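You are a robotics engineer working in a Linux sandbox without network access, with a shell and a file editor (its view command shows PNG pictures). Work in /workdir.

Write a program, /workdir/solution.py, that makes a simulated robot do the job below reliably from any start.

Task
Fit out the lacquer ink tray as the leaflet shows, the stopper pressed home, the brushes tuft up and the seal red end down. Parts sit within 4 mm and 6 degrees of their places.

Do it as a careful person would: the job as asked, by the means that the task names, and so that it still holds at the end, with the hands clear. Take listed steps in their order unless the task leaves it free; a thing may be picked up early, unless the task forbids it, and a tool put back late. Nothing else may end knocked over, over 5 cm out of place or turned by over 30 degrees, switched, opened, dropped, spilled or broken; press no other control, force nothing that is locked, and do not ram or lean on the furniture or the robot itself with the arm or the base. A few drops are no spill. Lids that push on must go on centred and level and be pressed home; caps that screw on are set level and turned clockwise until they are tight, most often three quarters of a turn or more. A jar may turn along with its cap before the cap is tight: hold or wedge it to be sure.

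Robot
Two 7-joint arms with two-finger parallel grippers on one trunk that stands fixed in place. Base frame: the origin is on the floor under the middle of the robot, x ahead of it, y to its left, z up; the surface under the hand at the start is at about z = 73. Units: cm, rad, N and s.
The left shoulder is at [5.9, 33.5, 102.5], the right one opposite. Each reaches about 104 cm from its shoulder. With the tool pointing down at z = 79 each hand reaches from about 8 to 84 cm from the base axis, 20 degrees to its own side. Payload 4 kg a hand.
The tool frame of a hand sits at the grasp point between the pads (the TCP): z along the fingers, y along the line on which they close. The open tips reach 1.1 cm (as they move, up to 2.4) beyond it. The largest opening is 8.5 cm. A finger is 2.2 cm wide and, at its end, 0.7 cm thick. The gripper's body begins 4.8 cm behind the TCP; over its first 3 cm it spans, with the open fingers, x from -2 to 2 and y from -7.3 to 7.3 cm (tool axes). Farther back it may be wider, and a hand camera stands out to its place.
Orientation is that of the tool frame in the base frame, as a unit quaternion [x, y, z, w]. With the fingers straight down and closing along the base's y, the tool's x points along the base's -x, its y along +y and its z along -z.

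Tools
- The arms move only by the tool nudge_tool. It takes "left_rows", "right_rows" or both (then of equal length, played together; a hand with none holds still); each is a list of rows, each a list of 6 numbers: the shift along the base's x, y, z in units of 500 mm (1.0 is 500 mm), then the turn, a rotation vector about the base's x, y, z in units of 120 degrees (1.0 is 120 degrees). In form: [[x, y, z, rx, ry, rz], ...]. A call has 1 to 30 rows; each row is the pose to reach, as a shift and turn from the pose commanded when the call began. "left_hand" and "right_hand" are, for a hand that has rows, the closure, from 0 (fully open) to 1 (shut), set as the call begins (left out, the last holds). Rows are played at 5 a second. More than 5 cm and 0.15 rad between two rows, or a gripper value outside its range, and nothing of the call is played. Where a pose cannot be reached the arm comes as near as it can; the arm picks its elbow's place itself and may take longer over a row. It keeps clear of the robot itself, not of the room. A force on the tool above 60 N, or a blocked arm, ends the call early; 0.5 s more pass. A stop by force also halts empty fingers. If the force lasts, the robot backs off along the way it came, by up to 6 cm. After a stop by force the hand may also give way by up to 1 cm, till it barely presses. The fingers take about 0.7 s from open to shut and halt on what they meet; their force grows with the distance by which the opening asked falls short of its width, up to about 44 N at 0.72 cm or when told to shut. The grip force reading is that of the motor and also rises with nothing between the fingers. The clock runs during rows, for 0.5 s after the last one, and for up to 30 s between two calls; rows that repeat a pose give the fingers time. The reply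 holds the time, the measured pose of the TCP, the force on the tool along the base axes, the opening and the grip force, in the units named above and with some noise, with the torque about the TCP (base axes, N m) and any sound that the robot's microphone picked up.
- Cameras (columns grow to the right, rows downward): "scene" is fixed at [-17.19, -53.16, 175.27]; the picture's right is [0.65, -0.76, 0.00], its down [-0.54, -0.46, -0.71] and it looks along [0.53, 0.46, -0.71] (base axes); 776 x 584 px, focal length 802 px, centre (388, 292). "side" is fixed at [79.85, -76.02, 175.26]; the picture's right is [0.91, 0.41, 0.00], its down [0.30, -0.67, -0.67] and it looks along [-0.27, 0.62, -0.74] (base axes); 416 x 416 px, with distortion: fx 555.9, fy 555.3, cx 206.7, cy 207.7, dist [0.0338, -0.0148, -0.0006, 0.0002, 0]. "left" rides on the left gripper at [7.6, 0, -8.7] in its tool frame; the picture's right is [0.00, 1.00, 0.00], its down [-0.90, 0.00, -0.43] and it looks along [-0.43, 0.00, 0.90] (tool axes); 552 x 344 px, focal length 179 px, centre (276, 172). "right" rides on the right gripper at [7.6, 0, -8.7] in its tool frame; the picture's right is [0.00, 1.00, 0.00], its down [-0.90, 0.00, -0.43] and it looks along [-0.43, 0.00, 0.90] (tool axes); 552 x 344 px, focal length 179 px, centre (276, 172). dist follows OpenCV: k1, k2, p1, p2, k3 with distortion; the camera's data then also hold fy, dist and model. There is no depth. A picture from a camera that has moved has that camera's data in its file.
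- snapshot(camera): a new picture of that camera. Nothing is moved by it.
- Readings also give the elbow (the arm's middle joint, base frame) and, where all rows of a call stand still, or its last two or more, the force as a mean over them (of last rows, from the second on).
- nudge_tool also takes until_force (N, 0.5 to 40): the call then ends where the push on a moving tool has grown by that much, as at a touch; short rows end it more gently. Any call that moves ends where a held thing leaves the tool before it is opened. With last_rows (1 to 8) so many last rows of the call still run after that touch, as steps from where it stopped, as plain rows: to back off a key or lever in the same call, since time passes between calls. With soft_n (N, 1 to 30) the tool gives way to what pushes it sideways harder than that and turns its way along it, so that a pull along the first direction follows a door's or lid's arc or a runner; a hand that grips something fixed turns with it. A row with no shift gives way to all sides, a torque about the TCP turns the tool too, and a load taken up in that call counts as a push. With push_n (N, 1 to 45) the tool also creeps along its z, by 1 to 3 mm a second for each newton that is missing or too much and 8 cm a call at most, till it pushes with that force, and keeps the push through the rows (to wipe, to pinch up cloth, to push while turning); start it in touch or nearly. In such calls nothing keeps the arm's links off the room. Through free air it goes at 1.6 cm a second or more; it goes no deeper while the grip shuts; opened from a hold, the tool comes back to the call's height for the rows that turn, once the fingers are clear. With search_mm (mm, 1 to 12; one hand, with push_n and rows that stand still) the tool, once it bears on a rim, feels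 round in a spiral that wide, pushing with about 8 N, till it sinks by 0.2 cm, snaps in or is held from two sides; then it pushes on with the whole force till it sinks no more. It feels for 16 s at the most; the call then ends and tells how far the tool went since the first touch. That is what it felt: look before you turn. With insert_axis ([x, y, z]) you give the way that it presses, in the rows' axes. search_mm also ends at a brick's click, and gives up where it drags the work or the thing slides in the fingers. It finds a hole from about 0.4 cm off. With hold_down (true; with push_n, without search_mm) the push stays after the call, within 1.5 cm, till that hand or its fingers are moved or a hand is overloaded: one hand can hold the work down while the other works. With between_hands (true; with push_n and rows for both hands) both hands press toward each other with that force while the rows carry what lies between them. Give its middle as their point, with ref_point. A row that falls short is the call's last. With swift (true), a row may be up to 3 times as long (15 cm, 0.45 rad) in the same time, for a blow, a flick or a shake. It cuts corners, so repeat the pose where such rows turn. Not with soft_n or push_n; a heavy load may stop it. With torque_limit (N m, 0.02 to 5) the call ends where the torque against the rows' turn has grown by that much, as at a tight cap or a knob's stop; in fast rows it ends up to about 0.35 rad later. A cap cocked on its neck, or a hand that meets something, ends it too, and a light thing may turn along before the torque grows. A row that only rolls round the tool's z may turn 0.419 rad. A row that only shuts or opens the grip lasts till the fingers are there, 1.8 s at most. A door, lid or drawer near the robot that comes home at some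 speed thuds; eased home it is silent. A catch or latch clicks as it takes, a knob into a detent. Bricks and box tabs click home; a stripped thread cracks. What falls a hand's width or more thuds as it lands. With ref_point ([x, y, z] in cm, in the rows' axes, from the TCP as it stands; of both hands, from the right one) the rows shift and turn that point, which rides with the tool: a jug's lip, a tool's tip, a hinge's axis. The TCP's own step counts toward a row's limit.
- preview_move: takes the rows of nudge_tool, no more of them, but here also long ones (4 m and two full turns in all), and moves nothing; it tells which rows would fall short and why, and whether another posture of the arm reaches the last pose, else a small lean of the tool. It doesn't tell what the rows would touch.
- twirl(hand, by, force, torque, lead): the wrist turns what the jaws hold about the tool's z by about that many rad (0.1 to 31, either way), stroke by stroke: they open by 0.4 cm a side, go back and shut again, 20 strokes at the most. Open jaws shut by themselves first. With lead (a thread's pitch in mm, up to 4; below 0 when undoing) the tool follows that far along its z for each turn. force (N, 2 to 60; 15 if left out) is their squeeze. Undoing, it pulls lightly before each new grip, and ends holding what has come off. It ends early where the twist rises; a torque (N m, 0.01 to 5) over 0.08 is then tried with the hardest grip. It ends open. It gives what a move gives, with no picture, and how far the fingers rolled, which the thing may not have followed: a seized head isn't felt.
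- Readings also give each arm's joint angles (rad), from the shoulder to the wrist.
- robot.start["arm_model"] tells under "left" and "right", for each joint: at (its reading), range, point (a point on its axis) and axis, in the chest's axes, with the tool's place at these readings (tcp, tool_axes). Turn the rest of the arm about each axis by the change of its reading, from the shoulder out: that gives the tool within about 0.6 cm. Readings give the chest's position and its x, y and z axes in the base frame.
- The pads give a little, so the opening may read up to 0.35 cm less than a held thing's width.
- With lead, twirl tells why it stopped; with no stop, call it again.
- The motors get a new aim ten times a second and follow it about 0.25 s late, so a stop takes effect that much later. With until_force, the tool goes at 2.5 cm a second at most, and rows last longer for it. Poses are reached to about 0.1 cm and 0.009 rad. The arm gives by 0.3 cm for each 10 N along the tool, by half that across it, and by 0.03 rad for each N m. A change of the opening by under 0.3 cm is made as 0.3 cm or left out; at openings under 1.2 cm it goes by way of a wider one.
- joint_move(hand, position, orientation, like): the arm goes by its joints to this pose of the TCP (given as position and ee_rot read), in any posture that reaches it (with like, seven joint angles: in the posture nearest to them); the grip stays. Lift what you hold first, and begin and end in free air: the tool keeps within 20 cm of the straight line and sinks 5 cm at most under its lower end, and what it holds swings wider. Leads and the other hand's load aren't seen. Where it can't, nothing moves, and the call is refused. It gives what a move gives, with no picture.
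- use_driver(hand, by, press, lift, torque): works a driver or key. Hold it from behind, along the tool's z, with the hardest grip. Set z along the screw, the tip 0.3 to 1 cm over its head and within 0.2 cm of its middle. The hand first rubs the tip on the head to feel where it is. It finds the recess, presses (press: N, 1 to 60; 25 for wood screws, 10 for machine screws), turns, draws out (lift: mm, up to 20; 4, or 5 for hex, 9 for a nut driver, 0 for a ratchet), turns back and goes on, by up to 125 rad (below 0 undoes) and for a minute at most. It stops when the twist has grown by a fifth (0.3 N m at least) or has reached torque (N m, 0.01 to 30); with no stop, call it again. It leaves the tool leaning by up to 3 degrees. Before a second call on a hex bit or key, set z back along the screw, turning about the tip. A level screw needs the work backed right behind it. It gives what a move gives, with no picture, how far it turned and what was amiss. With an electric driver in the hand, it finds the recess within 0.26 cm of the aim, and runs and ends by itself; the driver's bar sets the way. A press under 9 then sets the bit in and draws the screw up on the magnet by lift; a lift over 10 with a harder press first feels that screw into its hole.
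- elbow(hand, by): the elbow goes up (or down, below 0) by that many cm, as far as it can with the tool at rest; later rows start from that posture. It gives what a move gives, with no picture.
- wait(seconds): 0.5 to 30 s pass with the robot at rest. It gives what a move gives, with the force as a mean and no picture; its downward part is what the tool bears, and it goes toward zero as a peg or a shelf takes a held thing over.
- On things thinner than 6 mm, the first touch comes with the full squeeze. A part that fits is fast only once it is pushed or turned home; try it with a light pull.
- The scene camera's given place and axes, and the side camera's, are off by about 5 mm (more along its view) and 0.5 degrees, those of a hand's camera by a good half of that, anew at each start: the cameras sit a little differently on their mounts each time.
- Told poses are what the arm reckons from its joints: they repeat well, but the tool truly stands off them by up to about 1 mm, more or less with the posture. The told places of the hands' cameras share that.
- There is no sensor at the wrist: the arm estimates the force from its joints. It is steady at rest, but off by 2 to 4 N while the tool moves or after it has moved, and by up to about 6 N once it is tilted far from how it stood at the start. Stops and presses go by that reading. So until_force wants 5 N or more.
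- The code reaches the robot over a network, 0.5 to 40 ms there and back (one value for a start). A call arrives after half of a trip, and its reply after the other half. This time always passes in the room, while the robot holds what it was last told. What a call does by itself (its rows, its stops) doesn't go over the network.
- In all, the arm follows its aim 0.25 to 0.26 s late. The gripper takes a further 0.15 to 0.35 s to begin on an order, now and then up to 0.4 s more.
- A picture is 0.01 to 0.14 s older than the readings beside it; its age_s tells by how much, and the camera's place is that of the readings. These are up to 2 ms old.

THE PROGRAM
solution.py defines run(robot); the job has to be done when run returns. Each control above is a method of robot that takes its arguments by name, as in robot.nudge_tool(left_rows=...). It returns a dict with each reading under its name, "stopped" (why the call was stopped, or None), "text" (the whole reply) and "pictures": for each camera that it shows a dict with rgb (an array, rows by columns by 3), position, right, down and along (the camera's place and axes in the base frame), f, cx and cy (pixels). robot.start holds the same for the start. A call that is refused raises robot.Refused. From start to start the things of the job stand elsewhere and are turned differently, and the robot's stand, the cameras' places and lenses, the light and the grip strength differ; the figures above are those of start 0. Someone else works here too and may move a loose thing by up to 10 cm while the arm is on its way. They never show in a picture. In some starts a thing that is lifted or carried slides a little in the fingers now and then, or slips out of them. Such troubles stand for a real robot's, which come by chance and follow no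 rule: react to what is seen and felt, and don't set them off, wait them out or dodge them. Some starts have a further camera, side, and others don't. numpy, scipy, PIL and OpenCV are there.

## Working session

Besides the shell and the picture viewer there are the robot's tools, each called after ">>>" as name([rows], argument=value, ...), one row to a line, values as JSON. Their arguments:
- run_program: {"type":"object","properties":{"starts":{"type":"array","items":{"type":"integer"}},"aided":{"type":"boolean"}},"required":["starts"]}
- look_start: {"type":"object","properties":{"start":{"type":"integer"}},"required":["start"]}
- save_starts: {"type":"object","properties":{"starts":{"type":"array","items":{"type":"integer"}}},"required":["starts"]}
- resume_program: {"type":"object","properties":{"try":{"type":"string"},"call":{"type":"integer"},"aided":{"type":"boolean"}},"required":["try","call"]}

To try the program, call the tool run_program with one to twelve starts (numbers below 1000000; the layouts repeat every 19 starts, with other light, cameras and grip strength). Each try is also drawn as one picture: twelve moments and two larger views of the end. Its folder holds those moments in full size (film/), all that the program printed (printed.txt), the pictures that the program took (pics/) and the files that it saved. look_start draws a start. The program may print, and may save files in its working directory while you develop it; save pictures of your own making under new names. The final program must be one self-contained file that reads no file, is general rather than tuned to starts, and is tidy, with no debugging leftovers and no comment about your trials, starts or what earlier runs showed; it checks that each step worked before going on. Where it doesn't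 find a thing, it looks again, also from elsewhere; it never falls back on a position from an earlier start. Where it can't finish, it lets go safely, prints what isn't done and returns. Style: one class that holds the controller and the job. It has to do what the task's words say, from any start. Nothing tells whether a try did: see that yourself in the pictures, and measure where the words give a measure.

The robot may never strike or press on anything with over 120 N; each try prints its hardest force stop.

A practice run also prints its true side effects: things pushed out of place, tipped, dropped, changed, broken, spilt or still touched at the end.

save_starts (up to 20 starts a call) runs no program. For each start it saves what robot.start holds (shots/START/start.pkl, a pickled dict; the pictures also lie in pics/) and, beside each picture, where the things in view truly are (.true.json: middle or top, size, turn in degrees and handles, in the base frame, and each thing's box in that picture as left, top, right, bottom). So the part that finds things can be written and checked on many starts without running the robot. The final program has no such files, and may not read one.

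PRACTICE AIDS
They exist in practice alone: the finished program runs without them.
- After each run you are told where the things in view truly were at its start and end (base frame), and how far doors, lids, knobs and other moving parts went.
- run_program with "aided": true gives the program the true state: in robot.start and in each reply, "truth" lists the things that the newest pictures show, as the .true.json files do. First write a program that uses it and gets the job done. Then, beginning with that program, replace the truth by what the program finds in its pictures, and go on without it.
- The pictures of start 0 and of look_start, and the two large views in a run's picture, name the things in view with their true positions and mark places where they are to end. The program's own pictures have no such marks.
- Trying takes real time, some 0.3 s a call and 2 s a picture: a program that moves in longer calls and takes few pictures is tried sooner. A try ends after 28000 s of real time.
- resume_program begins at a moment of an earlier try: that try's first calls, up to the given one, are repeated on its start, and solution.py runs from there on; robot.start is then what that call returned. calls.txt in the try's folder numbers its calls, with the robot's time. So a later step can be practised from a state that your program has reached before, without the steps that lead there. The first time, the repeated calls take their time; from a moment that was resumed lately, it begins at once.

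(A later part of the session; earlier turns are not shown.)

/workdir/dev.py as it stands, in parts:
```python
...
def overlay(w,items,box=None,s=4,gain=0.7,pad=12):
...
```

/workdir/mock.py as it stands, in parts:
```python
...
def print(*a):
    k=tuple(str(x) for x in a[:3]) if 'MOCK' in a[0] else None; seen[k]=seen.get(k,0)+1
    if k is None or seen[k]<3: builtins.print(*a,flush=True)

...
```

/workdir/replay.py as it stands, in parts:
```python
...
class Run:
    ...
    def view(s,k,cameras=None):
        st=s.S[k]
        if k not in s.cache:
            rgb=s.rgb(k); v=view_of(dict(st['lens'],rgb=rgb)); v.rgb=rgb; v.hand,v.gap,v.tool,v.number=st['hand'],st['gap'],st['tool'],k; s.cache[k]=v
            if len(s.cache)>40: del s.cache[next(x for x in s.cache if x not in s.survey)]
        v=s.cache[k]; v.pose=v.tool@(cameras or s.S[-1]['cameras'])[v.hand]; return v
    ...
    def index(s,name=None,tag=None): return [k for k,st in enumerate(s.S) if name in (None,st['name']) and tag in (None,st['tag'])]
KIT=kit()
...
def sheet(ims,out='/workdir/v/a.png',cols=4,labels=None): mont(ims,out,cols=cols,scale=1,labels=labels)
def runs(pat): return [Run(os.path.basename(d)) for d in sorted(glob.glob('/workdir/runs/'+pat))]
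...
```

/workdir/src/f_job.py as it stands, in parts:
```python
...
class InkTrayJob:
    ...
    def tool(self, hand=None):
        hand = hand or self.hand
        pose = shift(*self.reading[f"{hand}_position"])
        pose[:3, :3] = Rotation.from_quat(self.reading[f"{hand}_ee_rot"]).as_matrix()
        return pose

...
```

```bash
cd /workdir && sed -n 330,700p src/f_job.py
```

```text
        *older, newest = self.recent(name)
        middle = carry(self.poses[name], self.parts[name].middle)
        older = [view for view in older if angle(middle - view.pose[:3, 3], view.pose[:3, 2]) < 42]
        older.sort(key=lambda view: np.linalg.norm(middle - view.pose[:3, 3]))
        return self.sights(name, [newest, *older[:count - 1]])

    def track(self, name):
        """Fits a thing anew with the newest view. Returns whether that still shows it in its place."""
        part, pose, floors, sights = self.parts[name], self.poses[name], self.floors(name), self.nearest(name, 3)
        seen = polish(sights[:1], part, pose, leeway(part, 0.4), floors, rounds=6)
        if quality(judge(sights[:1], part, seen)) < SEEN:
            return False
        pose = max((polish(sights, part, each, leeway(part, 0.25), floors) for each in (pose, seen)),
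                   key=lambda each: merit(judge(sights, part, each)))
        pose, _ = self.settle(name, sights, pose, floors)
        if quality(judge(sights[:1], part, pose)) < 0.75 * quality(judge(sights[:1], part, seen)):
            return False
        self.put(name, pose)
        return True

    def search(self, name):
        """Looks for a thing that is not where it was: first round that place, then all over the board."""
        self.since[name], part = self.count, self.parts[name]
        middle = carry(self.poses[name], part.middle)
        self.poses[name] = shift(*middle[:2], self.board[2, 3]) @ laid(part, part.attitudes[-1])
        first = self.peek(name, 22.0)
        pose, fit = self.find(name, [first, self.peek(name, 22.0, [first])], self.around(self.poses[name], 14, 14))
        if fit < FOUND:
            views = self.recent(name) + [view for hand in SIDE for view in self.overlook(hand)]
            pose, fit = self.find(name, views, self.around(self.board @ shift(y=4.0), 24, 40))
        self.put(name, pose)
        self.missing.discard(name)

    def resolve(self, name):
        """Chooses among a thing's pose and its twins. Returns whether the choice is clear."""
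        part, sights, floors = self.parts[name], self.nearest(name, 3), self.floors(name)
        rivals = [polish(sights, part, self.poses[name] @ twin, leeway(part, 0.2), floors, rounds=6)
                  for twin in (np.eye(4), *part.twins)]
        merits = np.array([merit(judge(sights, part, rival)) for rival in rivals])
        best = rivals[merits.argmax()]
        others = [np.linalg.norm(difference(best, rival)[3:]) > 0.5 for rival in rivals]
        if merits.argmax():
            self.put(name, self.settle(name, sights, best, floors)[0])
        return merits.max() - merits[others].max() > 1.0

    def locate(self, name):
        """Looks at a thing from close by, from several sides if need be, until its pose is beyond doubt."""
        views = []
        for _ in range(6):
            if name in self.missing:
                self.search(name)
                views = []
            views.append(self.peek(name, earlier=views))
            if not self.track(name):
                self.missing.add(name)
            elif not self.parts[name].twins or self.resolve(name) or len(views) == 3:
                return
        raise RuntimeError("it is not to be found")

    # ---- planning

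    def seat(self, name):
        return self.poses[self.parts[name].host] @ self.parts[name].seat

    def transfer(self, name, source, target, allowance=0.0, skew=np.eye(4)):
        """The best way to take a part at one pose and let go of it at another, or up to the allowance above.

        With a skew the fingers come turned, to reach further or to find room, and the part follows as they shut.
        """
        part, relief = self.parts[name], self.relief(without=name)
        frames = [squared(part, pose) @ part.symmetries for pose in (source, target)]
        sites, allowances = [site_of(relief, placed(pose, part.solids)) for pose in (source, target)], (0.0, allowance)
        best = None
        for pinch, hand in itertools.product(part.pinches, SIDE):
            grasps, own = grasps_of(part, pinch)
            pads = shift(z=fingertip(pinch.width) - 0.7)
            skews = pads @ skew @ inverse(pads), np.eye(4)
            ends = [self.discomfort(hand, poses @ grasps[:, grasps.shape[1] // 2, None] @ each)
                    for poses, each in zip(frames, skews)]
            turns, places = np.nonzero(np.isfinite(own + sum(table.min(1) for table in ends)[:, None]))
            grasps, own, ends = grasps[turns, places], own[turns, places], [table[turns] for table in ends]
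            for table, poses, each, site, drop in zip(ends, frames, skews, sites, allowances):
                tips = carry(np.float32(grasps @ each), gripper_points(pinch.width)[0]).reshape(-1, 3)
                room = headroom(site.shut, carry(np.float32(poses), tips).reshape(len(poses), len(own), 16, 3))
                table[room.T < 0.12 - drop] = np.inf

            def examine(end, rows, columns):
                tools = frames[end][columns] @ grasps[rows] @ skews[end]
                cost, gaps, _ = fit_at(sites[end], tools, pinch.width, allowances[end])
                beyond = np.isinf(postures(hand, tools)[1] + postures(hand, shift(z=HOVER) @ tools)[1])
                return np.where(beyond, np.inf, cost), gaps, tools

            found = cheapest(own, ends, lambda *index: examine(*index)[0], best.cost if best else np.inf)
            if found:
                cost, row, columns = found
                _, (gap,), (tool,) = examine(0, [row], columns[:1])
                best = SimpleNamespace(cost=cost, hand=hand, tool=tool, gap=gap, width=pinch.width, grasp=grasps[row],
                                       target=target, allowance=allowance, skew=skew)
        return best

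    def resting_places(self, name):
        """Poses on the bare board, well clear of all else, in which a part can be set down."""
        part, relief = self.parts[name], self.relief(without=name)
        room = CELL * cv2.distanceTransform(np.uint8(abs(relief - self.board[2, 3]) < 0.05), cv2.DIST_L2, 5)
        spot = RELIEF_ORIGIN + CELL * np.array(np.unravel_index(room.argmax(), room.shape))
        attitudes = {tuple(np.round((attitude @ twin)[2, :3], 1) + 0.0): attitude @ twin
                     for twin in (*part.twins, np.eye(4)) for attitude in part.attitudes}
        poses = [shift(*spot, self.board[2, 3]) @ turn("z", yaw) @ laid(part, attitude)
                 for attitude in attitudes.values() if abs(attitude[2, :3]) @ part.size < 6 * part.size.min()
                 for yaw in range(0, 360, 45)]
        return [pose for pose in poses if headroom(relief, carry(pose, part.edges.points)) > -0.05]

    def plan(self, name):
        """The next transfer of a part: into its seat, or to a place from which it can be taken in a better way."""
        source, seat, allowance = self.poses[name], self.seat(name), min(self.parts[name].depth - 0.5, 0.9)
        rolls = [turn("x", roll) for roll in (0, -8, 8, -16, 16)]
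        direct = next(filter(None, (self.transfer(name, source, seat, allowance, roll) for roll in rolls)), None)
        if direct and direct.cost < 5.5:
            return direct
        stages = []
        for place in self.resting_places(name):
            onward = self.transfer(name, place, seat, allowance)
            if onward or angle(place[2, :3], source[2, :3]) < 35:
                stages.append((onward.cost if onward else np.inf, place))
        stages.sort(key=lambda stage: stage[0])
        for skew in [turn("z", twist) for twist in (0, -20, 20, -35, 35)] + rolls[1:]:
            for cost, place in stages:
                if direct and direct.cost < cost + 1.5:
                    break
                first = self.transfer(name, source, place, 0.0, skew)
                if first and not (direct and direct.cost < first.cost + 1.5):
                    return first
            if direct:
                return direct
        raise RuntimeError("the fingers cannot take it where it lies")

    def placing(self, targets, allowance):
        """The best of these poses for the part as it is held, with the opening and the height for letting go."""
        part, relief, options = self.parts[self.held], self.relief(), []
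        for target in targets:
            tools = target @ part.symmetries @ inverse(self.hold)
            cost, gaps, drops = fit_at(site_of(relief, placed(target, part.solids)), tools, self.width, allowance)
            cost += self.discomfort(self.hand, tools)
            best = cost.argmin()
            options.append(SimpleNamespace(cost=cost[best], target=target, symmetry=part.symmetries[best],
                                           gap=gaps[best], drop=drops[best]))
        if not options or min(option.cost for option in options) == np.inf:
            raise RuntimeError("it cannot be set down as it is held")
        return min(options, key=lambda option: option.cost)

    # ---- handling

    def approach(self, name):
        """Brings the open hand over a part, and plans anew until a look from there bears the plan out."""
        plan = self.plan(name)
        for _ in range(3):
            self.use(plan.hand)
            self.travel(shift(z=HOVER) @ plan.tool, plan.gap)
            self.look()
            if self.track(name):
                plan = self.transfer(name, self.poses[name], plan.target, plan.allowance, plan.skew) or self.plan(name)
                if plan.hand == self.hand:
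                    return plan
            else:
                self.missing.add(name)
                self.locate(name)
                plan = self.plan(name)
        raise RuntimeError("it does not stay in its place")

    def take(self, name, plan):
        """Grips a part as planned and lifts it a little."""
        if (abs(difference(self.tool(), shift(z=HOVER) @ plan.tool)) > np.repeat([0.7, 0.1], 3)).any():
            self.travel(shift(z=HOVER) @ plan.tool, plan.gap)
        if abs(self.gap() - plan.gap) > 0.3:
            self.grip(plan.gap)
        self.trim(shift(z=HOVER) @ plan.tool, 0.12)
        if not self.glide(plan.tool, until_force=8.0):
            self.trim(plan.tool, 0.1)
        if self.tool()[2, 3] > plan.tool[2, 3] + 0.25:
            raise RuntimeError("the fingers met something on their way down")
        off = difference(np.eye(4), inverse(self.tool()) @ plan.tool)
        self.grip(0.0)
        self.since[name] = self.count
        if not plan.width - 0.35 < self.gap() < (plan.width + 0.35 if plan.skew[0, 0] == 1 else plan.gap - 0.2):
            self.grip(plan.gap)
            raise RuntimeError("the fingers did not close on it")
        self.held, self.width = name, round(self.gap(), 1)
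        self.hold = self.grasp = rigid(off * (1, 0, 1, 0, 1, 0)) @ inverse(plan.grasp)
        self.glide(shift(z=1.5) @ self.tool(), 0.8)

    def sight_load(self, view):
        """Corrects the pose of the held part in the hand, by much only where it has clearly slid."""
        part, pose, sights = self.parts[self.held], view.tool @ self.grasp, self.sights(self.held, [view])
        pads = inverse(self.grasp) @ shift(z=fingertip(self.width) - 0.8)
        slid = polish(sights, part, pose, np.array([0.3, 0.02, 0.3, 0.004, 0.1, 0.004]), pivot=pads)
        rivals = [align(sights, part, each, springs([spread, 0.05, spread, 0.4, 2.0, 0.4], view.tool[:3, :3]), (3, 2, 2),
                        about=pads[:3, 3]) for each, spread in ((pose, 0.06), (slid, 0.2))]
        firm, loose = (judge(sights, part, rival) for rival in rivals)
        has_slid = quality(loose) > quality(firm) + 0.1 and merit(loose) > merit(firm) + 0.1 * (firm[1] + firm[3])
        self.poses[self.held] = rivals[int(has_slid)]
        self.hold = inverse(view.tool) @ self.poses[self.held]
        if has_slid:
            self.grasp = self.hold

    def sight_seat(self, name, view):
        """A part's seat as this view shows it. The noted pose of its host is corrected as well."""
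        part = self.parts[name]
        host, pose, sights = self.parts[part.host], self.poses[part.host], self.sights(part.host, [view])
        moved = polish(sights, host, pose, leeway(host, 0.4) * (1, 1, 0.03, 0.03, 0.03, 1), rounds=6)
        rivals = [align(sights, host, each, springs([0.3, 0.3, 0.05, 0.25, 0.25, 2.0]), (3, 2, 2), about=part.seat[:3, 3])
                  for each in (pose, flat(moved, pose[2, 3]))]
        fits = [quality(judge(sights, host, rival)) for rival in rivals]
        if max(fits) < HOST_SEEN:
            self.missing.add(part.host)
            raise RuntimeError(f"the {part.host} is not in its place")
        seen = rivals[int(fits[1] > fits[0] + 0.03)]
        self.put(part.host, flat(seen, pose[2, 3]))
        return seen @ part.seat

    def insert(self, name, allowance):
        """Sets the held part into its seat: aims by sight, then lowers it by touch until it is in its guides."""
        part, placing = self.parts[name], self.placing([self.seat(name)], allowance)
        seat, across = self.seat(name), np.eye(4)

        def aim(height):
            return shift(z=height) @ across @ seat @ placing.symmetry @ inverse(self.hold)

        self.travel(aim(part.depth + 2.0))
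        for x, y in PROBES:
            for height in (0.6, 0.3) if (x, y) == PROBES[0] else (0.3,):
                view = self.look()
                self.sight_load(view)
                seat = self.sight_seat(name, view)
                across = shift(*(turn("z", np.degrees(np.arctan2(*view.tool[1::-1, 0]))) @ shift(x, y))[:3, 3])
                self.trim(aim(part.depth + height), height / 10)
            _, gap, drop = fit_at(site_of(self.relief(), placed(seat, part.solids)), aim(0.0)[None], self.width, 9.0)[:, 0]
            drop = min(drop, allowance)
            self.glide(aim(drop or -0.3), 0.5, until_force=6.0)
            if self.tool()[2, 3] - aim(0.0)[2, 3] < max(part.depth - 0.4, 0.22):
                return gap
            self.glide(shift(z=0.5) @ self.tool())
        raise RuntimeError("it does not go in")

    def set_down(self, places):
        """Sets the held part down on the board, at the best of these places."""
        placing = self.placing(places, 0.4)
        tool = placing.target @ placing.symmetry
        self.travel(shift(z=2.0) @ tool @ inverse(self.hold))
        self.sight_load(self.look())
        self.trim(shift(z=0.8) @ tool @ inverse(self.hold), 0.15)
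        self.glide(shift(z=placing.drop or -0.4) @ tool @ inverse(self.hold), 0.5, until_force=6.0)
        self.release(placing.gap)

    def release(self, gap):
        self.since[self.held], self.held = self.count, None
        self.grip(gap)
        self.glide(shift(z=HOVER + 0.5) @ self.tool())

    def let_go(self):
        """Frees the hand after a step went wrong."""
        if self.held:
            self.glide(shift(z=2.0) @ self.tool())
            try:
                self.set_down(self.resting_places(self.held))
            except RuntimeError:
                if self.held:
                    self.glide(shift(z=-20.0) @ self.tool(), until_force=6.0)
                    self.release(self.width + 1.0)
        else:
            self.glide(shift(z=HOVER) @ self.tool())

    def press(self, name, force):
        """Presses on top of a part with the shut fingers. Returns how high it then stands above its seat."""
        part = self.parts[name]
        top = carry(self.poses[name], np.r_[0.0, 0.0, part.size[2]])
        tools = np.array([upright(*top, yaw) @ shift(z=-fingertip(0.0)) for yaw in range(0, 360, 15)])
        cost = fit_at(site_of(self.relief(without=name), []), tools, 0.0, 0.0)[0] + self.discomfort(self.hand, tools)
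        tool = tools[cost.argmin()]
        self.travel(shift(z=1.5) @ tool, 0.0)
        self.trim(shift(z=0.8) @ tool, 0.08)
        self.glide(shift(z=-1.2) @ tool, 0.5, until_force=7.0)
        self.play([self.tool()] * 8, push_n=force)
        self.glide(shift(z=2.0) @ self.tool())
        self.glide(shift(z=-1.2) @ tool, 0.5, until_force=7.0)
        height = self.tool()[2, 3] - fingertip(0.0) - self.seat(name)[2, 3] - part.size[2]
        self.glide(shift(z=HOVER) @ self.tool())
        return height

    def misfit(self, name, seat):
        """How far a part is from a seat, where 1 is as far as it may be."""
        part = self.parts[name]
        pose = squared(part, self.poses[name])
        off = np.linalg.norm(carry(pose, part.middle * (1, 1, 0)) - carry(seat, part.middle * (1, 1, 0)))
        if len(part.symmetries) > 4:
            return max(off / 0.4, angle(pose[:3, 2], seat[:3, 2]) / 6)
        turns = [np.linalg.norm(difference(seat, pose @ symmetry)[3:]) for symmetry in part.symmetries]
        return max(off / 0.4, np.degrees(min(turns)) / 6)

    def seated(self, name, view):
        """Whether this view shows a part in its seat."""
        part, seat = self.parts[name], self.sight_seat(name, view)
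        sights, floors = self.sights(name, [view]), (np.full(RELIEF_SHAPE, seat[2, 3], np.float32), self.floors(name)[1])
        rivals = [align(sights, part, seat, springs([0.2, 0.2, 0.04, 0.5, 0.5, 5.0]), (3, 2, 2)),
                  align(sights, part, polish(sights, part, seat, leeway(part, 0.4), floors), springs([0.2] * 3 + [3] * 3), (2, 2))]
        fits = [quality(judge(sights, part, rival)) for rival in rivals]
        self.poses[name] = rivals[int(fits[1] > fits[0] + 0.06)]
        return max(fits) > HOST_SEEN and self.misfit(name, seat) < 0.8

    # ---- the leaflet's steps

    def attempt(self, name):
        """One go at a part. Returns whether it is then in its seat."""
        part = self.parts[name]
        if part.host in self.missing:
            self.locate(part.host)
        self.locate(name)
        if self.misfit(name, self.seat(name)) > 0.8:
            plan = self.approach(name)
            self.take(name, plan)
            if np.linalg.norm((plan.target - self.seat(name))[:3, 3]) > 1.5:
                self.set_down([plan.target])
                return False
            self.release(self.insert(name, plan.allowance))
            if name not in PRESSES and not self.seated(name, self.look()):
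                return False
        if name in PRESSES:
            self.poses[name] = shift(z=max(self.poses[name][2, 3] - self.seat(name)[2, 3], 0)) @ self.seat(name)
            return self.press(name, PRESSES[name]) < 0.2 and self.seated(name, self.peek(name))
        return True

    def fit(self, name):
        """Brings a part into its seat, trying again where that goes wrong."""
        trouble = "it does not stay in its seat"
        for _ in range(6):
            try:
                if self.attempt(name):
                    self.done.append(name)
                    return
            except RuntimeError as error:
                trouble = error
                self.let_go()
        raise RuntimeError(f"{name}: {trouble}")

    def run(self):
        try:
            self.survey()
            for name in STEPS:
                self.fit(name)
        except RuntimeError as error:
            print(f"Stopped ({error}).")
        self.park()
        undone = [name for name in STEPS if name not in self.done]
        print("Not done: " + ", ".join(undone) if undone else "The ink tray is fitted out.")


def run(robot):
    InkTrayJob(robot).run()
```

```bash
cd /workdir && cat hooks.py replay.py lg.sh mock.py
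```

```text
# ======================================================================= development only
import pickle, sys, time, traceback
np.set_printoptions(precision=2, suppress=True, linewidth=250)
_NAME = {'purple inkstone': 'inkstone', 'ink stick rest': 'rest', 'vermilion ink stick': 'ink stick', 'copper water dropper': 'dropper',
         'seal paste pot': 'pot', 'blue porcelain lid': 'lid', 'walnut brush stand': 'stand', 'bamboo writing brush': 'bamboo brush',
         'black writing brush': 'black brush', 'red writing brush': 'red brush', 'green stone seal': 'seal', 'brass stopper': 'stopper',
         'lacquer ink tray': 'tray'}
_Q = []
_quality = quality
def quality(totals):
    _Q.append(_quality(totals)); return _Q[-1]
class TimeUp(Exception): pass
class DevJob(InkTrayJob):
    def __init__(s, robot):
        s.logf = open('log.txt', 'w'); s.states = []; s.truth = {}; s.events = []; s.name = ''
        class Tap:
            def __getattr__(_, k): return getattr(robot, k)
            def snapshot(_, camera): s.snap = robot.snapshot(camera=camera); return s.snap
        super().__init__(Tap())
    def p(s, *a): print('%5.0f' % s.reading['t'], *a, file=s.logf, flush=True)
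    def ev(s, *a): s.p('!!', *a); s.events.append('%.0f ' % s.reading['t'] + ' '.join(map(str, a)))
    def q(s): r = np.array(_Q); _Q.clear(); return r
    def err(s, n):
        t = s.truth.get(n)
        if t is None or n not in s.poses: return ''
        part, pose = s.parts[n], s.poses[n]; per = 360 / len(part.symmetries)
        dy = (np.degrees(np.arctan2(pose[1, 0], pose[0, 0])) - t['yaw'] + per / 2) % per - per / 2 if per > 20 else 0
        return 'err %s yaw %.1f tilt %.1f/%d' % (carry(pose, part.middle) - t['centre'], dy, np.degrees(np.arccos(np.clip(pose[2, 2], -1, 1))), t['tilt'])
    def command(s, control, **k):
        if s.reading['t'] > LIMIT: raise TimeUp
        try: super().command(control, **k)
        finally:
            r, h = s.reading, s.hand; sound = [x for x in r if 'sound' in x or 'heard' in x]
            if r['stopped'] or sound or 'until_force' in k or 'push_n' in k or control != 'nudge_tool':
                s.p('    ', control[:5], h[0], {a: b for a, b in k.items() if a in ('until_force', 'push_n')}, np.array(r[h + '_position']), 'F', r[h + '_force'], 'T', r[h + '_ft_torque'], 'gap', r[h + '_finger_gap'], r[h + '_finger_force'],
                    (r['stopped'] or '').split('): ')[-1][:45], [r[x] for x in sound])
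            extra = [l for l in r['text'].split('\n') if l and l.split(':')[0] not in r and not l.startswith('stopped')]
            if extra: s.p('     text', ' | '.join(extra)[:200])
    def look(s):
        v = super().look()
        for t in s.snap.get('truth') or []: s.truth[_NAME.get(t['name'], t['name'])] = t
        s.states.append(dict(tag=sys._getframe(1).f_code.co_name, name=s.name, hand=s.hand, tool=v.tool, gap=v.gap, number=v.number, t=s.reading['t'],
                             poses=dict(s.poses), since=dict(s.since), done=list(s.done), cameras=dict(s.cameras), board=s.board, colours=dict(s.board_colours),
                             held=s.held, hold=s.hold, grasp=s.grasp, width=s.width, truth=dict(s.truth), joints=s.reading[s.hand + '_joint angles'],
                             lens={k: x for k, x in s.snap['pictures'][s.hand].items() if k != 'rgb'}))
        s.p('  look', v.number, s.states[-1]['tag'], s.hand[0]); _Q.clear()
        return v
    def travel(s, goal, gap=None):
        super().travel(goal, gap); d = difference(s.tool(), goal); a, c = postures(s.hand, goal)
        s.p('    travel', s.hand[0], goal[:3, 3], goal[:3, 2], 'miss', d[:3], np.round(d[3:] * 1000), 'q', np.array(s.reading[s.hand + '_joint angles']), a[4:], 'c %.1f' % c)
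    def swing_to(s, goal, gap): s.ev('swing', s.name); s.p('    from', s.tool()[:3, 3], s.tool()[:3, 2], s.reading[s.hand + '_joint angles'], 'to', goal[:3, 3], goal[:3, 2]); super().swing_to(goal, gap)
    def trim(s, goal, slack=0.03):
        s.trims = [difference(s.tool(), goal)]; super().trim(goal, slack)
        s.p('    trim', slack, *[' '.join('%d' % x for x in np.round(d * [100, 100, 100, 1000, 1000, 1000])) + ' |' for d in s.trims])
    def correct_camera(s, views):
        c = s.cameras[s.hand]; super().correct_camera(views); s.p('cal', s.hand, difference(np.eye(4), inverse(c) @ s.cameras[s.hand]) * [1, 1, 1, 57, 57, 57], s.err('tray'))
    def find(s, n, views, area):
        pose, fit = super().find(n, views, area); old = s.poses.get(n); s.poses[n] = pose; s.p('find', n, len(views), 'q %.2f' % fit, s.err(n)); _Q.clear()
        if old is None: del s.poses[n]
        else: s.poses[n] = old
        return pose, fit
    def track(s, n):
        r = super().track(n); s.p('  track', n, r, s.q(), s.err(n)); return r
    def search(s, n): s.ev('search', n); super().search(n)
    def resolve(s, n):
        r = super().resolve(n); s.p('  resolve', n, r, s.err(n)); t = s.truth.get(n); part = s.parts[n]
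        if t and t['tilt'] < 45 and CHEAT:
            c = [s.poses[n] @ w for w in (np.eye(4), *part.twins)]
            k = int(np.argmin([min(np.linalg.norm(difference(p @ y, turn('z', t['yaw']))[3:]) for y in part.symmetries) for p in c]))
            if k: s.ev('twin wrong', n, bool(r)); s.poses[n] = c[k]
        return r
    def take(s, n, plan):
        s.p('take', n, plan.hand, 'cost %.1f' % plan.cost, 'lean %.0f' % angle(plan.tool[:3, 2], np.array([0, 0, -1.])), 'gap', plan.gap, 'skew' * int(plan.skew[1, 1] < 1), 'grasp', plan.grasp[:3, 3], plan.grasp[:3, 2], s.err(n))
        super().take(n, plan); s.p('  held', s.gap(), s.reading[s.hand + '_finger_force'], s.reading[s.hand + '_force'])
    def sight_load(s, view):
        g = s.grasp; super().sight_load(view); pads = shift(z=fingertip(s.width) - .8); d = difference(pads, s.hold @ inverse(g) @ pads)
        s.p('  load', s.q(), d[:3], np.degrees(d[3:]), s.err(s.held))
        if s.grasp is not g: s.ev('slid', s.held, d[:3], np.round(np.degrees(d[4]), 1))
    def sight_seat(s, n, view):
        old = s.seat(n)
        try: seat = super().sight_seat(n, view)
        finally: q = s.q()
        d = difference(old, seat); s.p('  seat', q, d[:3], np.degrees(d[3:]), s.err(s.parts[n].host)); return seat
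    def glide(s, goal, pace=1.5, **k):
        r = super().glide(goal, pace, **k)
        if sys._getframe(1).f_code.co_name == 'trim': s.trims.append(difference(s.tool(), goal))
        if s.held and 'until_force' in k and sys._getframe(1).f_code.co_name == 'insert':
            h = (s.poses[s.held] - s.seat(s.held))[:3, 3]; s.p('  sunk to', h); s.probes += 1
        return r
    def insert(s, n, allowance):
        s.probes = 0
        try: return super().insert(n, allowance)
        finally:
            if s.probes > 1: s.ev('probes', n, s.probes)
    def press(s, n, force):
        r = super().press(n, force); s.p('  pressed', n, '%.2f' % r); return r
    def seated(s, n, view):
        r = super().seated(n, view); s.p('  seated', n, r, s.q(), 'misfit %.2f' % s.misfit(n, s.seat(n)), s.err(n))
        if not r: s.ev('unseated', n)
        return r
    def attempt(s, n):
        s.p('=== attempt', n); s.tries += 1
        if s.tries > TRIES: raise StopIteration
        try: return super().attempt(n)
        except RuntimeError as e: s.ev('FAIL', n, str(e)[:60]); raise
    def fit(s, n):
        s.name = n; s.tries = 0
        try: super().fit(n)
        except (RuntimeError, StopIteration): s.ev('GAVE UP', n)
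def run(robot):
    job = DevJob(robot)
    try: job.run()
    except TimeUp: job.ev('TIME UP')
    except Exception: job.ev(traceback.format_exc()[-500:])
    finally:
        pickle.dump(job.states, open('states.pkl', 'wb')); open('events.txt', 'w').write('\n'.join(job.events) + '\n'); print(len(job.events), 'events, t', job.reading['t'])
from dev import *
class Run:
    def __init__(s,name):
        s.name=name; s.dir='/workdir/runs/'+name; s.S=pickle.load(open(s.dir+'/states.pkl','rb'))
        s.files=[f for f in sorted(glob.glob(s.dir+'/pics/*.png'),key=lambda f:int(os.path.basename(f).split('_')[0])) if not os.path.basename(f).startswith('000')]
        assert len(s.files)==len(s.S),(len(s.files),len(s.S)); s.cache={}
        s.survey=[st['number'] for k,st in enumerate(s.S[:-1]) if k<24 and (st['tag']=='overlook' and not st['name'] or st['tag']=='correct_camera' and s.S[k+1]['tag']!='correct_camera')]
    def rgb(s,k): return cv2.imread(s.files[k])[...,::-1]
    def view(s,k,cameras=None):
        st=s.S[k]
        if k not in s.cache:
            rgb=s.rgb(k); v=view_of(dict(st['lens'],rgb=rgb)); v.rgb=rgb; v.hand,v.gap,v.tool,v.number=st['hand'],st['gap'],st['tool'],k; s.cache[k]=v
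            if len(s.cache)>40: del s.cache[next(x for x in s.cache if x not in s.survey)]
        v=s.cache[k]; v.pose=v.tool@(cameras or s.S[-1]['cameras'])[v.hand]; return v
    def job(s,k,cls=None):
        """The job as it stood just after look k."""
        st=s.S[k]; j=(cls or InkTrayJob).__new__(cls or InkTrayJob); j.parts=KIT; j.cameras=dict(st['cameras']); j.board_colours=dict(st['colours'])
        j.poses,j.since,j.done,j.missing=dict(st['poses']),dict(st['since']),list(st['done']),set(); j.count=k+1
        j.hand,j.held,j.hold,j.grasp,j.width=st['hand'],st['held'],st['hold'],st['grasp'],st['width']
        j.reading={}
        for h in SIDE:
            last=[x for x in s.S[:k+1] if x['hand']==h][-1]
            j.reading.update({h+'_position':last['tool'][:3,3],h+'_ee_rot':Rotation.from_matrix(last['tool'][:3,:3]).as_quat(),h+'_finger_gap':last['gap'],h+'_joint angles':last['joints']})
        j.lay_board(st['board']); j.survey_views=[s.view(x) for x in s.survey if x<=k]
        j.views=[s.view(x) for x in [x for x in range(k+1) if not s.S[x]['held']][-10:]]
        for a,b in st.get('more',{}).items(): setattr(j,a,b)
        return j
    def index(s,name=None,tag=None): return [k for k,st in enumerate(s.S) if name in (None,st['name']) and tag in (None,st['tag'])]
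KIT=kit()
def err(pose,n,t):
    if t is None: return ''
    part=KIT[n]; per=360/len(part.symmetries)
    dy=(np.degrees(np.arctan2(pose[1,0],pose[0,0]))-t['yaw']+per/2)%per-per/2 if per>20 else 0
    return '%s y%.1f t%.1f/%d'%(carry(pose,part.middle)-t['centre'],dy,np.degrees(np.arccos(np.clip(pose[2,2],-1,1))),t['tilt'])
def sheet(ims,out='/workdir/v/a.png',cols=4,labels=None): mont(ims,out,cols=cols,scale=1,labels=labels)
def runs(pat): return [Run(os.path.basename(d)) for d in sorted(glob.glob('/workdir/runs/'+pat))]
def crop(v,c,r,size=200,items=(),gain=.75):
    p,d=project(v,np.array([c],float)); p=p[0]; h=max(r*179/d[0],10); f=size/2/h
    M=np.array([[f,0,size/2-p[0]*f],[0,f,size/2-p[1]*f]])
    im=cv2.warpAffine(np.ascontiguousarray(v.rgb[...,::-1]),M,(size,size),flags=cv2.INTER_CUBIC); im=(255*(im/255.)**gain).astype(np.uint8)
    for (model,pose),col in zip(items,[(0,255,0),(255,0,255),(255,255,0),(0,0,255)]*9):
        q=project(v,carry(pose,model.edges.points[outline(model,pose,v.pose[:3,3])]))[0]@M[:,:2].T+M[:,2]
        for x in q[(abs(q)<5000).all(1)]: cv2.circle(im,(int(round(x[0])),int(round(x[1]))),1,col,-1)
    return im
def fixed_twin(pose,n,t):
    c=[pose@w for w in (np.eye(4),*KIT[n].twins)]
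    return min(c,key=lambda p:np.linalg.norm(difference(p,turn('z',t['yaw']))[3:]))
def rectify(v,pose,xs,ys,z,s=24):
    g=np.stack(np.meshgrid(np.arange(*xs,1/s),np.arange(ys[1],ys[0],-1/s),[z]),-1)[:,:,0]
    return sample(np.ascontiguousarray(v.rgb[...,::-1]),project(v,g,pose)[0],cv2.INTER_CUBIC)
#!/bin/bash
# lg.sh run from to [grep -v pattern]
awk -v a=$2 -v b=$3 '$1>=a && $1<=b' /workdir/runs/$1/log.txt | grep -v -E "${4:-travel|look }" | sed -E 's/ +/ /g; s/\[ /[/g; s/the force on the tool changed by as much as a/FORCE/; s/ \[\]$//; s/\{.until_force.: ([0-9]+).0\}/u\1/; s/ T \[[^]]*\]//' | cut -c1-${W:-150}
"""Kinematic mock of the robot with pictures rendered from the program's own models."""
from dev import *
import traceback
CAM=np.eye(4); CAM[:3,:3]=Rotation.from_matrix(np.array([[0,1,0],[-.903,0,-.4295],[-.4295,0,.903]]).T).as_matrix(); CAM[:3,3]=7.6,0,-8.7
class Refused(Exception): pass
import builtins; seen={}
def print(*a):
    k=tuple(str(x) for x in a[:3]) if 'MOCK' in a[0] else None; seen[k]=seen.get(k,0)+1
    if k is None or seen[k]<3: builtins.print(*a,flush=True)

def world(s,rng):
    T={nm(k):v for k,v in load_truth(s).items()}; K=kit(); P={}
    c=np.array(T['board']['centre'])-[4,0,0]; B=shift(c[0],c[1],73.9)@turn('z',-90); P['tray']=B
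    G=relief_of(placed(B,ground_solids()+fixture_solids()))
    for k,n in enumerate(['bamboo brush','black brush','red brush']): P[n]=B@shift(17+6*k,14,0.4)
    for n,part in K.items():
        if n in P: continue
        if n not in T:
            print('  no truth for',n); T[n]=dict(centre=(B@shift(*dict(stopper=(-24,17),lid=(27,-8),pot=(21,-6),seal=(28,7),dropper=(-29,6)).get(n,(-20,0))))[:3,3],yaw=0,tilt=94*(n=='stopper'))
        t=T[n]; best=None
        for az in range(0,360,30) if 2<t['tilt']<60 else [90]:
            p=turn('z',t['yaw']+az)@turn('x',t['tilt'] if t['tilt']>2 else 0)@turn('z',-az)
            p=shift(*(np.array(t['centre'])-carry(p,part.middle)))@p
            h=headroom(G,carry(p,np.vstack([part.edges.points,part.faces.points])))
            if best is None or abs(h)<abs(best[0]): best=h,p
        P[n]=shift(z=-best[0])@best[1]
    return B,P,K
V=os.environ.get('V')
class Mock:
    Refused=Refused
    def __init__(s,start,slip=None,move=None):
        s.rng=np.random.default_rng(start); s.B,s.P,s.K=world(start%19,s.rng); s.t=0; s.calls=0; s.pics=0; s.slip=slip; s.move=move
        s.fixed=placed(s.B,ground_solids()+fixture_solids()); s.G=relief_of(s.fixed)
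        s.T={'left':upright(51,17.5,100.6),'right':upright(47.6,-26,100.4)}; s.g={h:8.52 for h in SIDE}; s.held={}; s.worst=0
        s.mount={h:rigid(s.rng.normal(0,1,6)*[.15,.15,.15,.003,.003,.003]) for h in SIDE}
        s.start=s.read(); s.start['pictures']={h:s.pic(h) for h in SIDE}
    def read(s,stopped=None):
        r=dict(t=round(s.t,1),stopped=stopped,text='')
        for h in SIDE:
            r[h+'_position']=s.T[h][:3,3].round(2).tolist(); r[h+'_ee_rot']=Rotation.from_matrix(s.T[h][:3,:3]).as_quat().round(3).tolist()
            r[h+'_finger_gap']=round(s.g[h],2); r[h+'_joint angles']=postures(h,s.T[h])[0].tolist(); r[h+'_force']=[0,0,0]; r[h+'_finger_force']=0; r[h+'_ft_torque']=[0,0,0]
        return r
    def pic(s,h):
        C=s.T[h]@CAM; W=C@s.mount[h]; v=SimpleNamespace(pose=W,focal=179.,centre=np.array([275.5,171.5]))
        solids=s.fixed+placed(s.T[h],gripper_solids(s.g[h])[:9])+[x for n,p in s.P.items() for x in placed(p,s.K[n].solids)]
        depth=np.full((344,552),999.); im=np.full((344,552,3),0.4); size=np.array([552,344])
        for so in solids:
            px,d=project(v,so.corners); lo=np.clip(np.floor(px.min(0)),0,size).astype(int); hi=np.clip(np.ceil(px.max(0))+1,0,size).astype(int)
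            if d.max()<.1 or (hi<=lo).any(): continue
            w=np.s_[lo[1]:hi[1],lo[0]:hi[0]]; r,c=np.mgrid[w]
            rays=np.stack([c-v.centre[0],r-v.centre[1],np.full(r.shape,179.)],-1).reshape(-1,3)@W[:3,:3].T/179
            reach,face=strike(so,W[:3,3],rays); near=reach.reshape(r.shape)<depth[w]
            L,a,b=np.array(COLOURS[so.material][:3])-COLOURS['board'][:3]+np.array(BOARD_COLOUR)
            g=L-(a-b)/3; shade=0.35*(so.normals@unit(np.array([-.3,.45,.8]))-.8)
            col=np.exp(np.array([g+a,g,g-b])+shade[:,None])-0.04
            depth[w][near]=reach[near.ravel()]; im[w][near]=col[face[near.ravel()]]
        im=cv2.GaussianBlur(im,(0,0),.6)+s.rng.normal(0,.008,im.shape); s.pics+=1
        return dict(rgb=np.uint8(np.clip(im,0,1)*255),position=C[:3,3],right=C[:3,0],down=C[:3,1],along=C[:3,2],f=179.,cx=276.,cy=172.)
    def snapshot(s,camera):
        return dict(pictures={camera:s.pic(camera)},text='',stopped=None)
    def rel(s,without): return relief_of([x for n,p in s.P.items() if n not in without for x in placed(p,s.K[n].solids)],s.G)
    def seat(s,n): return s.P[s.K[n].host]@s.K[n].seat
    def room(s,n,p,R):
        part=s.K[n]; seat=s.seat(n); d=(p-seat)[:3,3]
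        if np.hypot(*d[:2])<0.12 and p[2,2]>0.998: return d[2]
        if 'brush' in n and abs((inverse(s.B)@p)[1,3]-14)<.5: return p[2,3]-74.3
        return headroom(R,carry(p,np.vstack([part.edges.points,part.faces.points])))
    def fingers(s,h,c):
        gap=8.52*(1-c)
        if h in s.held:
            if gap>s.g[h]+.1:
                n,_=s.held.pop(h); d=s.room(n,s.P[n],s.rel([n])); s.P[n]=shift(z=-d)@s.P[n]
                if d>.9: print('   MOCK fell',n,round(d,2))
                if np.linalg.norm((s.P[n]-s.seat(n))[:3,3])<.3: s.P[n]=shift(*(s.seat(n)-s.P[n])[:3,3])@s.P[n]
                else: s.P[n]=levelled(s.K[n],s.P[n])
                s.g[h]=gap
            return
        if gap<s.g[h]:
            tip=fingertip(1.5)
            for n,p in s.P.items():
                q=carry(inverse(s.T[h])@p,np.vstack([s.K[n].edges.points,s.K[n].faces.points]))
                q=q[(abs(q[:,0])<1.1)&(q[:,2]<fingertip(max(gap,min(s.g[h],s.K[n].size.min())))) &(q[:,2]>-2)&(abs(q[:,1])<s.g[h]/2)]
                if len(q)>3 and n!='tray' and np.ptp(q[:,1])>gap:
                    s.g[h]=float(np.ptp(q[:,1])); s.held[h]=n,shift(y=-(q[:,1].min()+q[:,1].max())/2)@inverse(s.T[h])@p; s.lift=s.T[h][2,3]; return
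        s.g[h]=gap
    def nudge_tool(s,until_force=None,push_n=None,**k):
        h='left' if 'left_rows' in k else 'right'; rows=np.array(k[h+'_rows'])*ROW_UNITS; s.calls+=1
        assert all(type(x) is float for r in k[h+'_rows'] for x in r) and 0<len(rows)<=30
        poses=stepped(s.T[h],rows); prev=s.T[h]
        for p in poses:
            d=difference(prev,p); prev=p
            if np.linalg.norm(d[:3])>5 or np.linalg.norm(d[3:])>.15: raise Refused('step %s'%d)
        if h+'_hand' in k: s.fingers(h,k[h+'_hand'])
        if until_force and h in s.held and V=='2': m=s.held[h][0]; print('      off',(s.P[m]-s.seat(m))[:3,3],s.P[m][:2,2]*57)
        s.t+=.5; n=s.held.get(h,[None])[0]; R=s.rel([n]); pts=np.vstack(gripper_points(round(s.g[h],1))[1:])
        if np.isinf(postures(h,poses)[1]).any(): print('   MOCK unreachable row',h,poses[np.isinf(postures(h,poses)[1])][0][:3,3])
        for p in poses:
            s.t+=.2; room=headroom(R,carry(p,pts))
            if n: room=min(room,s.room(n,p@s.held[h][1],R)+(0 if until_force else .3))
            if room<-0.02:
                if until_force: p=shift(z=min(-room,s.T[h][2,3]-p[2,3]))@p
                elif room<-.15: print('   MOCK collision',h,n,p[:3,3],round(room,2))
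            s.T[h]=p
            if n: s.P[n]=p@s.held[h][1]
            if room<-0.02 and until_force: return s.read('force')
            if n and n==s.slip and p[2,3]>s.lift+2.5:
                s.slip=None; del s.held[h]; s.g[h]=0; q=shift(*carry(s.P[n],s.K[n].middle)[:2]+[-4,2])@turn('z',s.rng.uniform(0,360))@laid(s.K[n],s.K[n].attitudes[min(1,len(s.K[n].attitudes)-1)])
                s.P[n]=shift(z=-headroom(R,carry(q,s.K[n].edges.points)))@q; return s.read('the held thing left the tool')
            if s.move and np.linalg.norm((p-s.P[s.move])[:3,3])<9: s.P[s.move]=shift(-3,3)@s.P[s.move]; s.move=None
        return s.read()
    def joint_move(s,hand,position,orientation,like):
        T=shift(*position); T[:3,:3]=Rotation.from_quat(orientation).as_matrix(); s.T[hand]=T; s.t+=6
        if hand in s.held: s.P[s.held[hand][0]]=T@s.held[hand][1]
        return s.read()
class MJ(InkTrayJob):
    def resolve(s,n):
        if n=='dropper': super().resolve(n); return True
        part=s.parts[n]; c=[s.poses[n]@t for t in (np.eye(4),*part.twins)]
        s.poses[n]=min(c,key=lambda p:min(np.linalg.norm(difference(p@y,s.robot.P[n])[3:]) for y in part.symmetries)); return True
    def transfer(s,n,*a):
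        t0=time.time(); p=super().transfer(n,*a); s.tp=getattr(s,'tp',0)+time.time()-t0; return p
    def swing_to(s,goal,gap):
        start=s.t0; print('   swing',s.hand,start[:3,3],start[:3,2],'->',goal[:3,3],goal[:3,2],postures(s.hand,start)[0][4:],postures(s.hand,goal)[0][4:])
        if V:
          for poses,r,_ in sweeps(start,goal,np.array([45,20*SIDE[s.hand],0])):
            poses[:,2,3]=s.safe_heights(widened(s.relief(),1.2),poses,max(s.gap(),gap or 0)); a,c=postures(s.hand,poses[np.r_[0:400:14,-1]])
            print('      ',r,'zmax %.0f'%poses[:,2,3].max(),''.join('x' if np.isinf(x) else str(min(int(x),9)) for x in c),abs(np.diff(a,axis=0)).max(0))
        super().swing_to(goal,gap)
    def travel(s,*a): s.t0=s.tool(); super().travel(*a)
    def take(s,n,p):
        e=difference(s.poses[n],s.robot.P[n])
        s.line=getattr(s,'line','')+' %s%s%.1f/%.0f'%(n[:5],p.hand[0].upper(),p.cost,angle(p.tool[:3,2],np.array([0,0,-1.])))
        if V: print('  take %-13s %-5s cost %.1f lean %2.0f gap %.1f err %s t %.0f plan %.1fs'%(n,p.hand,p.cost,angle(p.tool[:3,2],np.array([0,0,-1.])),p.gap,e[:3],s.robot.t,s.tp)); s.tp=0
        super().take(n,p)
    def attempt(s,n):
        try: r=super().attempt(n)
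        except RuntimeError as e:
            print('  FAIL',n,e); s.fails=getattr(s,'fails',0)+1
            if s.fails>2: raise KeyboardInterrupt
            raise
        if not r: print('  not seated',n)
        return r
if __name__=='__main__':
    for a in sys.argv[1:]:
        a=a.split(':'); t0=time.time(); r=Mock(int(a[0]),*[nm(x) or None for x in a[1:]]); print('== start',a); J=MJ(r); seen.clear()
        try: J.run()
        except KeyboardInterrupt: pass
        print(J.line); print('  t',round(r.t),'calls',r.calls,'pics',r.pics,'real',round(time.time()-t0))
```

View /workdir/start0/pics/000_scene.png

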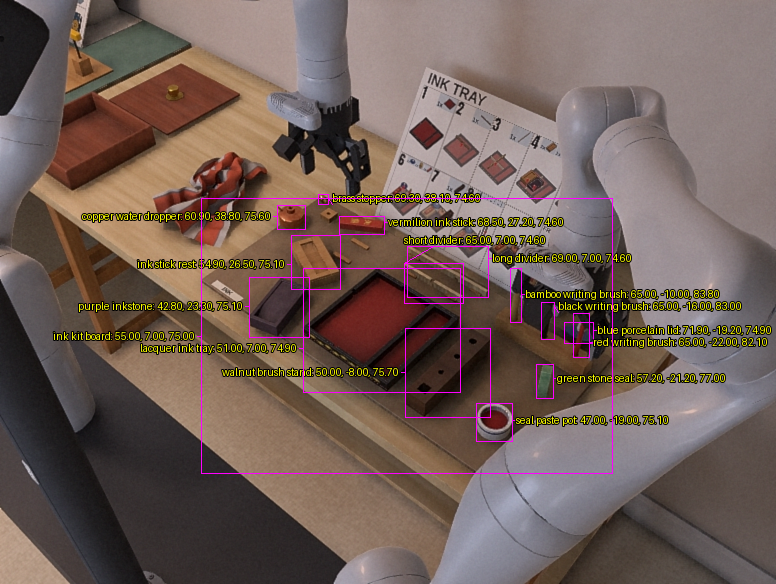

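```bash
cd /workdir && cat dev.py truth.py mont.py; ls runs; for d in runs/011*; do echo "== $d"; cut -c1-70 $d/events.txt | tr '\n' ';'; echo; done
```

```text
import pickle,time,sys,glob,os
os.environ.setdefault('OMP_NUM_THREADS','1'); os.environ.setdefault('OPENBLAS_NUM_THREADS','1')
from truth import SHORT,load as load_truth
from mont import mont
for f in sorted(glob.glob('/workdir/src/*.py')): exec(compile(open(f).read(),f,'exec'))
cv2.setNumThreads(1)
np.set_printoptions(precision=2,suppress=True,linewidth=200)
NAME={'short':'short divider','long':'long divider','stone':'inkstone','stick':'ink stick','bamboo':'bamboo brush','black':'black brush','red':'red brush','ink tray':'tray'}
def nm(n): n=SHORT.get(n,n); return NAME.get(n,n)
def toolpose(r,h):
    T=shift(*r[h+'_position']); T[:3,:3]=Rotation.from_quat(r[h+'_ee_rot']).as_matrix(); return T
def mkview(v,k=0):
    w=view_of(v['pic']); w.rgb=v['pic']['rgb']; w.hand=v['cam']; w.tag=v['tag']; w.number=k
    w.tool=toolpose(v['read'],w.hand); w.gap=v['read'][w.hand+'_finger_gap']; w.truth={nm(t['name']):t for t in v['truth'] or []}; w.read=v['read']
    return w
def load_raw(run): return pickle.load(open(f'/workdir/runs/{run}/views.pkl','rb'))
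def load_views(run): return [mkview(v,k) for k,v in enumerate(load_raw(run)['views'])]
def tpose(t): return shift(t['centre'][0],t['centre'][1],t['foot_top_z'][0])@turn('z',t['yaw'])
def overlay(w,items,box=None,s=4,gain=0.7,pad=12):
    P=[]
    for model,pose in items:
        sh=outline(model,pose,w.pose[:3,3]); P.append(project(w,carry(pose,model.edges.points[sh]))[0])
    P=np.vstack(P)
    if box is None:
        lo=np.clip(P.min(0)-pad,0,[540,330]).astype(int); hi=np.clip(P.max(0)+pad,lo+8,[552,344]).astype(int); box=(*lo,*hi)
    im=w.rgb[box[1]:box[3],box[0]:box[2],::-1]
    if s>20: s=s/max(im.shape[:2])
    im=cv2.resize((255*(im/255.)**gain).astype(np.uint8),None,fx=s,fy=s,interpolation=cv2.INTER_CUBIC)
    for p in (P-box[:2]+0.5)*s-0.5:
        if abs(p).max()<5000: cv2.circle(im,(int(round(p[0])),int(round(p[1]))),1,(0,255,0),-1)
    return im
import json,glob,numpy as np
SHORT={'short divider':'short','long divider':'long','purple inkstone':'stone','ink stick rest':'rest','vermilion ink stick':'stick','copper water dropper':'dropper','seal paste pot':'pot','blue porcelain lid':'lid','walnut brush stand':'stand','bamboo writing brush':'bamboo','black writing brush':'black','red writing brush':'red','green stone seal':'seal','brass stopper':'stopper','lacquer ink tray':'tray','ink kit board':'board'}
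def load(s):
    out={}
    for f in sorted(glob.glob(f'/workdir/shots/{s}/pics/*.true.json')):
        for t in json.load(open(f))['things']:
            out[SHORT.get(t['name'],t['name'])]=t
    return out
if __name__=='__main__':
    for s in range(19):
        T=load(s); c=np.array(T['tray']['centre']) if 'tray' in T else np.array(T['board']['centre'])-[4,0,0]
        print(s,c[:2],' '.join('%s(%.0f,%.0f,%d%s)'%(n[:5],*(np.array(t['centre'])-c)[:2],t['yaw'],'/%d'%t['tilt'] if t['tilt']>2 else '') for n,t in T.items() if n not in('tray','board','bamboo','black','red')))
import cv2,numpy as np,sys
def mont(files,out,cols=2,scale=1.5,crop=None,rot=False,labels=None):
    ims=[]
    for k,f in enumerate(files):
        im=cv2.imread(f) if isinstance(f,str) else f
        if crop: im=im[crop[1]:crop[3],crop[0]:crop[2]]
        if rot: im=im[::-1,::-1]
        im=cv2.resize(np.ascontiguousarray(im),None,fx=scale,fy=scale,interpolation=cv2.INTER_CUBIC)
        lab=labels[k] if labels else (f.split('/')[-1] if isinstance(f,str) else str(k))
        cv2.putText(im,lab,(5,18),0,0.55,(0,255,255),1,cv2.LINE_AA)
        ims.append(im)
    h=max(i.shape[0] for i in ims); w=max(i.shape[1] for i in ims)
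    ims=[np.pad(i,((0,h-i.shape[0]),(0,w-i.shape[1]),(0,0))) for i in ims]
    while len(ims)%cols: ims.append(ims[0]*0)
    cv2.imwrite(out,np.vstack([np.hstack(ims[i:i+cols]) for i in range(0,len(ims),cols)]))
002_start1
003_start1
004_start1
005_start0
005_start1
005_start2
005_start3
005_start4
005_start5
005_start6
005_start7
005_start8
005_start9
006_start1
007_start18
008_start1
008_start11
008_start14
008_start25
008_start30
008_start6
009_start19
009_start20
009_start21
009_start23
009_start26
009_start31
010_start20
011_start19
011_start20
011_start21
011_start23
011_start26
011_start31
012_start1
== runs/011_start19
187 FAIL rest it cannot be set down as it is held;314 swing lid;352 search stopper;393 search stopper;537 GAVE UP stopper;539 twin wrong ink stick True;634 swing black brush;672 unseated black brush;717 probes red brush 4;720 unseated red brush;
== runs/011_start20
236 search dropper;260 search dropper;283 search dropper;295 FAIL dropper it does not stay in its place;312 search dropper;336 search dropper;485 twin wrong ink stick False;561 search bamboo brush;616 probes bamboo brush 2;650 slid black brush [0.74 0.02 1.79] -42.3;660 unseated black brush;666 search black brush;676 search black brush;735 FAIL black brush the fingers cannot take it where it lies;753 FAIL black brush the fingers cannot take it where it lies;767 GAVE UP black brush;795 slid red brush [1.95 0.01 1.13] -27.0;805 unseated red brush;812 search red brush;830 FAIL red brush the fingers cannot take it where it lies;845 FAIL red brush the fingers cannot take it where it lies;847 GAVE UP red brush;
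== runs/011_start21
132 twin wrong inkstone True;308 search stopper;371 slid stopper [-0.21 -0.07  0.44] -3.9;449 slid stopper [-0.86  0.12  0.84] -1.6;455 GAVE UP stopper;468 twin wrong ink stick True;532 swing bamboo brush;539 search bamboo brush;617 slid black brush [-0.48 -0.01  1.22] -24.2;625 unseated black brush;631 search black brush;656 search black brush;693 FAIL black brush the fingers did not close on it;723 search black brush;794 FAIL black brush the fingers cannot take it where it lies;806 GAVE UP black brush;
== runs/011_start23
0 swing ;100 FAIL short divider it slipped from the fingers;101 search short divider;156 FAIL long divider it slipped from the fingers;158 search long divider;173 FAIL long divider the fingers cannot take it where it lies;181 FAIL long divider the fingers cannot take it where it lies;186 GAVE UP long divider;203 slid inkstone [-0.07 -0.01  0.57] 0.6;225 search rest;249 FAIL rest it cannot be set down as it is held;411 search stopper;457 search stopper;612 twin wrong ink stick False;694 probes stand 2;697 unseated stand;768 probes bamboo brush 4;823 slid black brush [0.94 0.03 1.88] -40.7;830 probes black brush 5;832 unseated black brush;844 search black brush;853 FAIL black brush the fingers cannot take it where it lies;868 FAIL black brush the fingers cannot take it where it lies;881 GAVE UP black brush;901 TIME UP;
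== runs/011_start26
0 swing ;339 search stopper;401 slid stopper [ 0.63 -0.   -0.15] 7.9;465 probes stopper 12;465 FAIL stopper it does not go in;470 slid stopper [ 0.06  0.04 -0.92] -6.3;481 search stopper;554 slid stopper [-0.47  0.09  0.8 ] -47.4;561 swing stopper;596 swing stopper;598 FAIL stopper the robot refused a move: it found no way there; noth;600 GAVE UP stopper;603 twin wrong ink stick False;614 twin wrong ink stick False;623 twin wrong ink stick True;747 slid black brush [0.85 0.06 1.89] -39.9;757 unseated black brush;768 search black brush;791 search black brush;851 slid black brush [-0.34  0.01  1.37] -6.4;860 unseated black brush;860 GAVE UP black brush;896 slid red brush [0.62 0.03 4.45] -29.1;900 TIME UP;
== runs/011_start31
79 FAIL short divider the fingers cannot take it where it lies;92 FAIL short divider the fingers cannot take it where it lies;105 FAIL short divider the fingers cannot take it where it lies;115 GAVE UP short divider;166 twin wrong inkstone True;352 search stopper;402 FAIL stopper the fingers did not close on it;414 search stopper;447 search stopper;555 GAVE UP stopper;557 twin wrong ink stick True;609 swing bamboo brush;633 unseated bamboo brush;736 probes red brush 4;773 slid seal [ 1.19 -0.06  0.54] -6.0;784 unseated seal;796 search seal;846 search seal;892 search seal;902 TIME UP;
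```

```bash
cd /workdir && cat > /tmp/a.py <<'E'
from replay import *
ims=[];lab=[]
for r in runs('011*')[:4]:
    for n in ('bamboo brush','black brush','red brush'):
        ks=[k for k in r.index(n,'insert')]
        if not ks: continue
        k=ks[0]; st=r.S[k]; v=r.view(k); pose=v.tool@st['grasp']
        ims.append(overlay(v,[(KIT[n],pose)],box=(176,0,376,344),s=1.3)); lab.append('%s %s %d'%(r.name[-2:],n[:5],k))
        print(r.name,n,st['grasp'][:3,3],st['grasp'][:3,2])
sheet(ims,cols=6,labels=lab)
E
PYTHONPATH=. python /tmp/a.py
```

```text
Traceback (most recent call last):
  File "/tmp/a.py", line 1, in <module>
    from replay import *
  File "/workdir/replay.py", line 1, in <module>
    from dev import *
  File "/workdir/dev.py", line 4, in <module>
    from mont import mont
  File "/workdir/mont.py", line 1, in <module>
    import cv2,numpy as np,sys
ModuleNotFoundError: No module named 'cv2'
```

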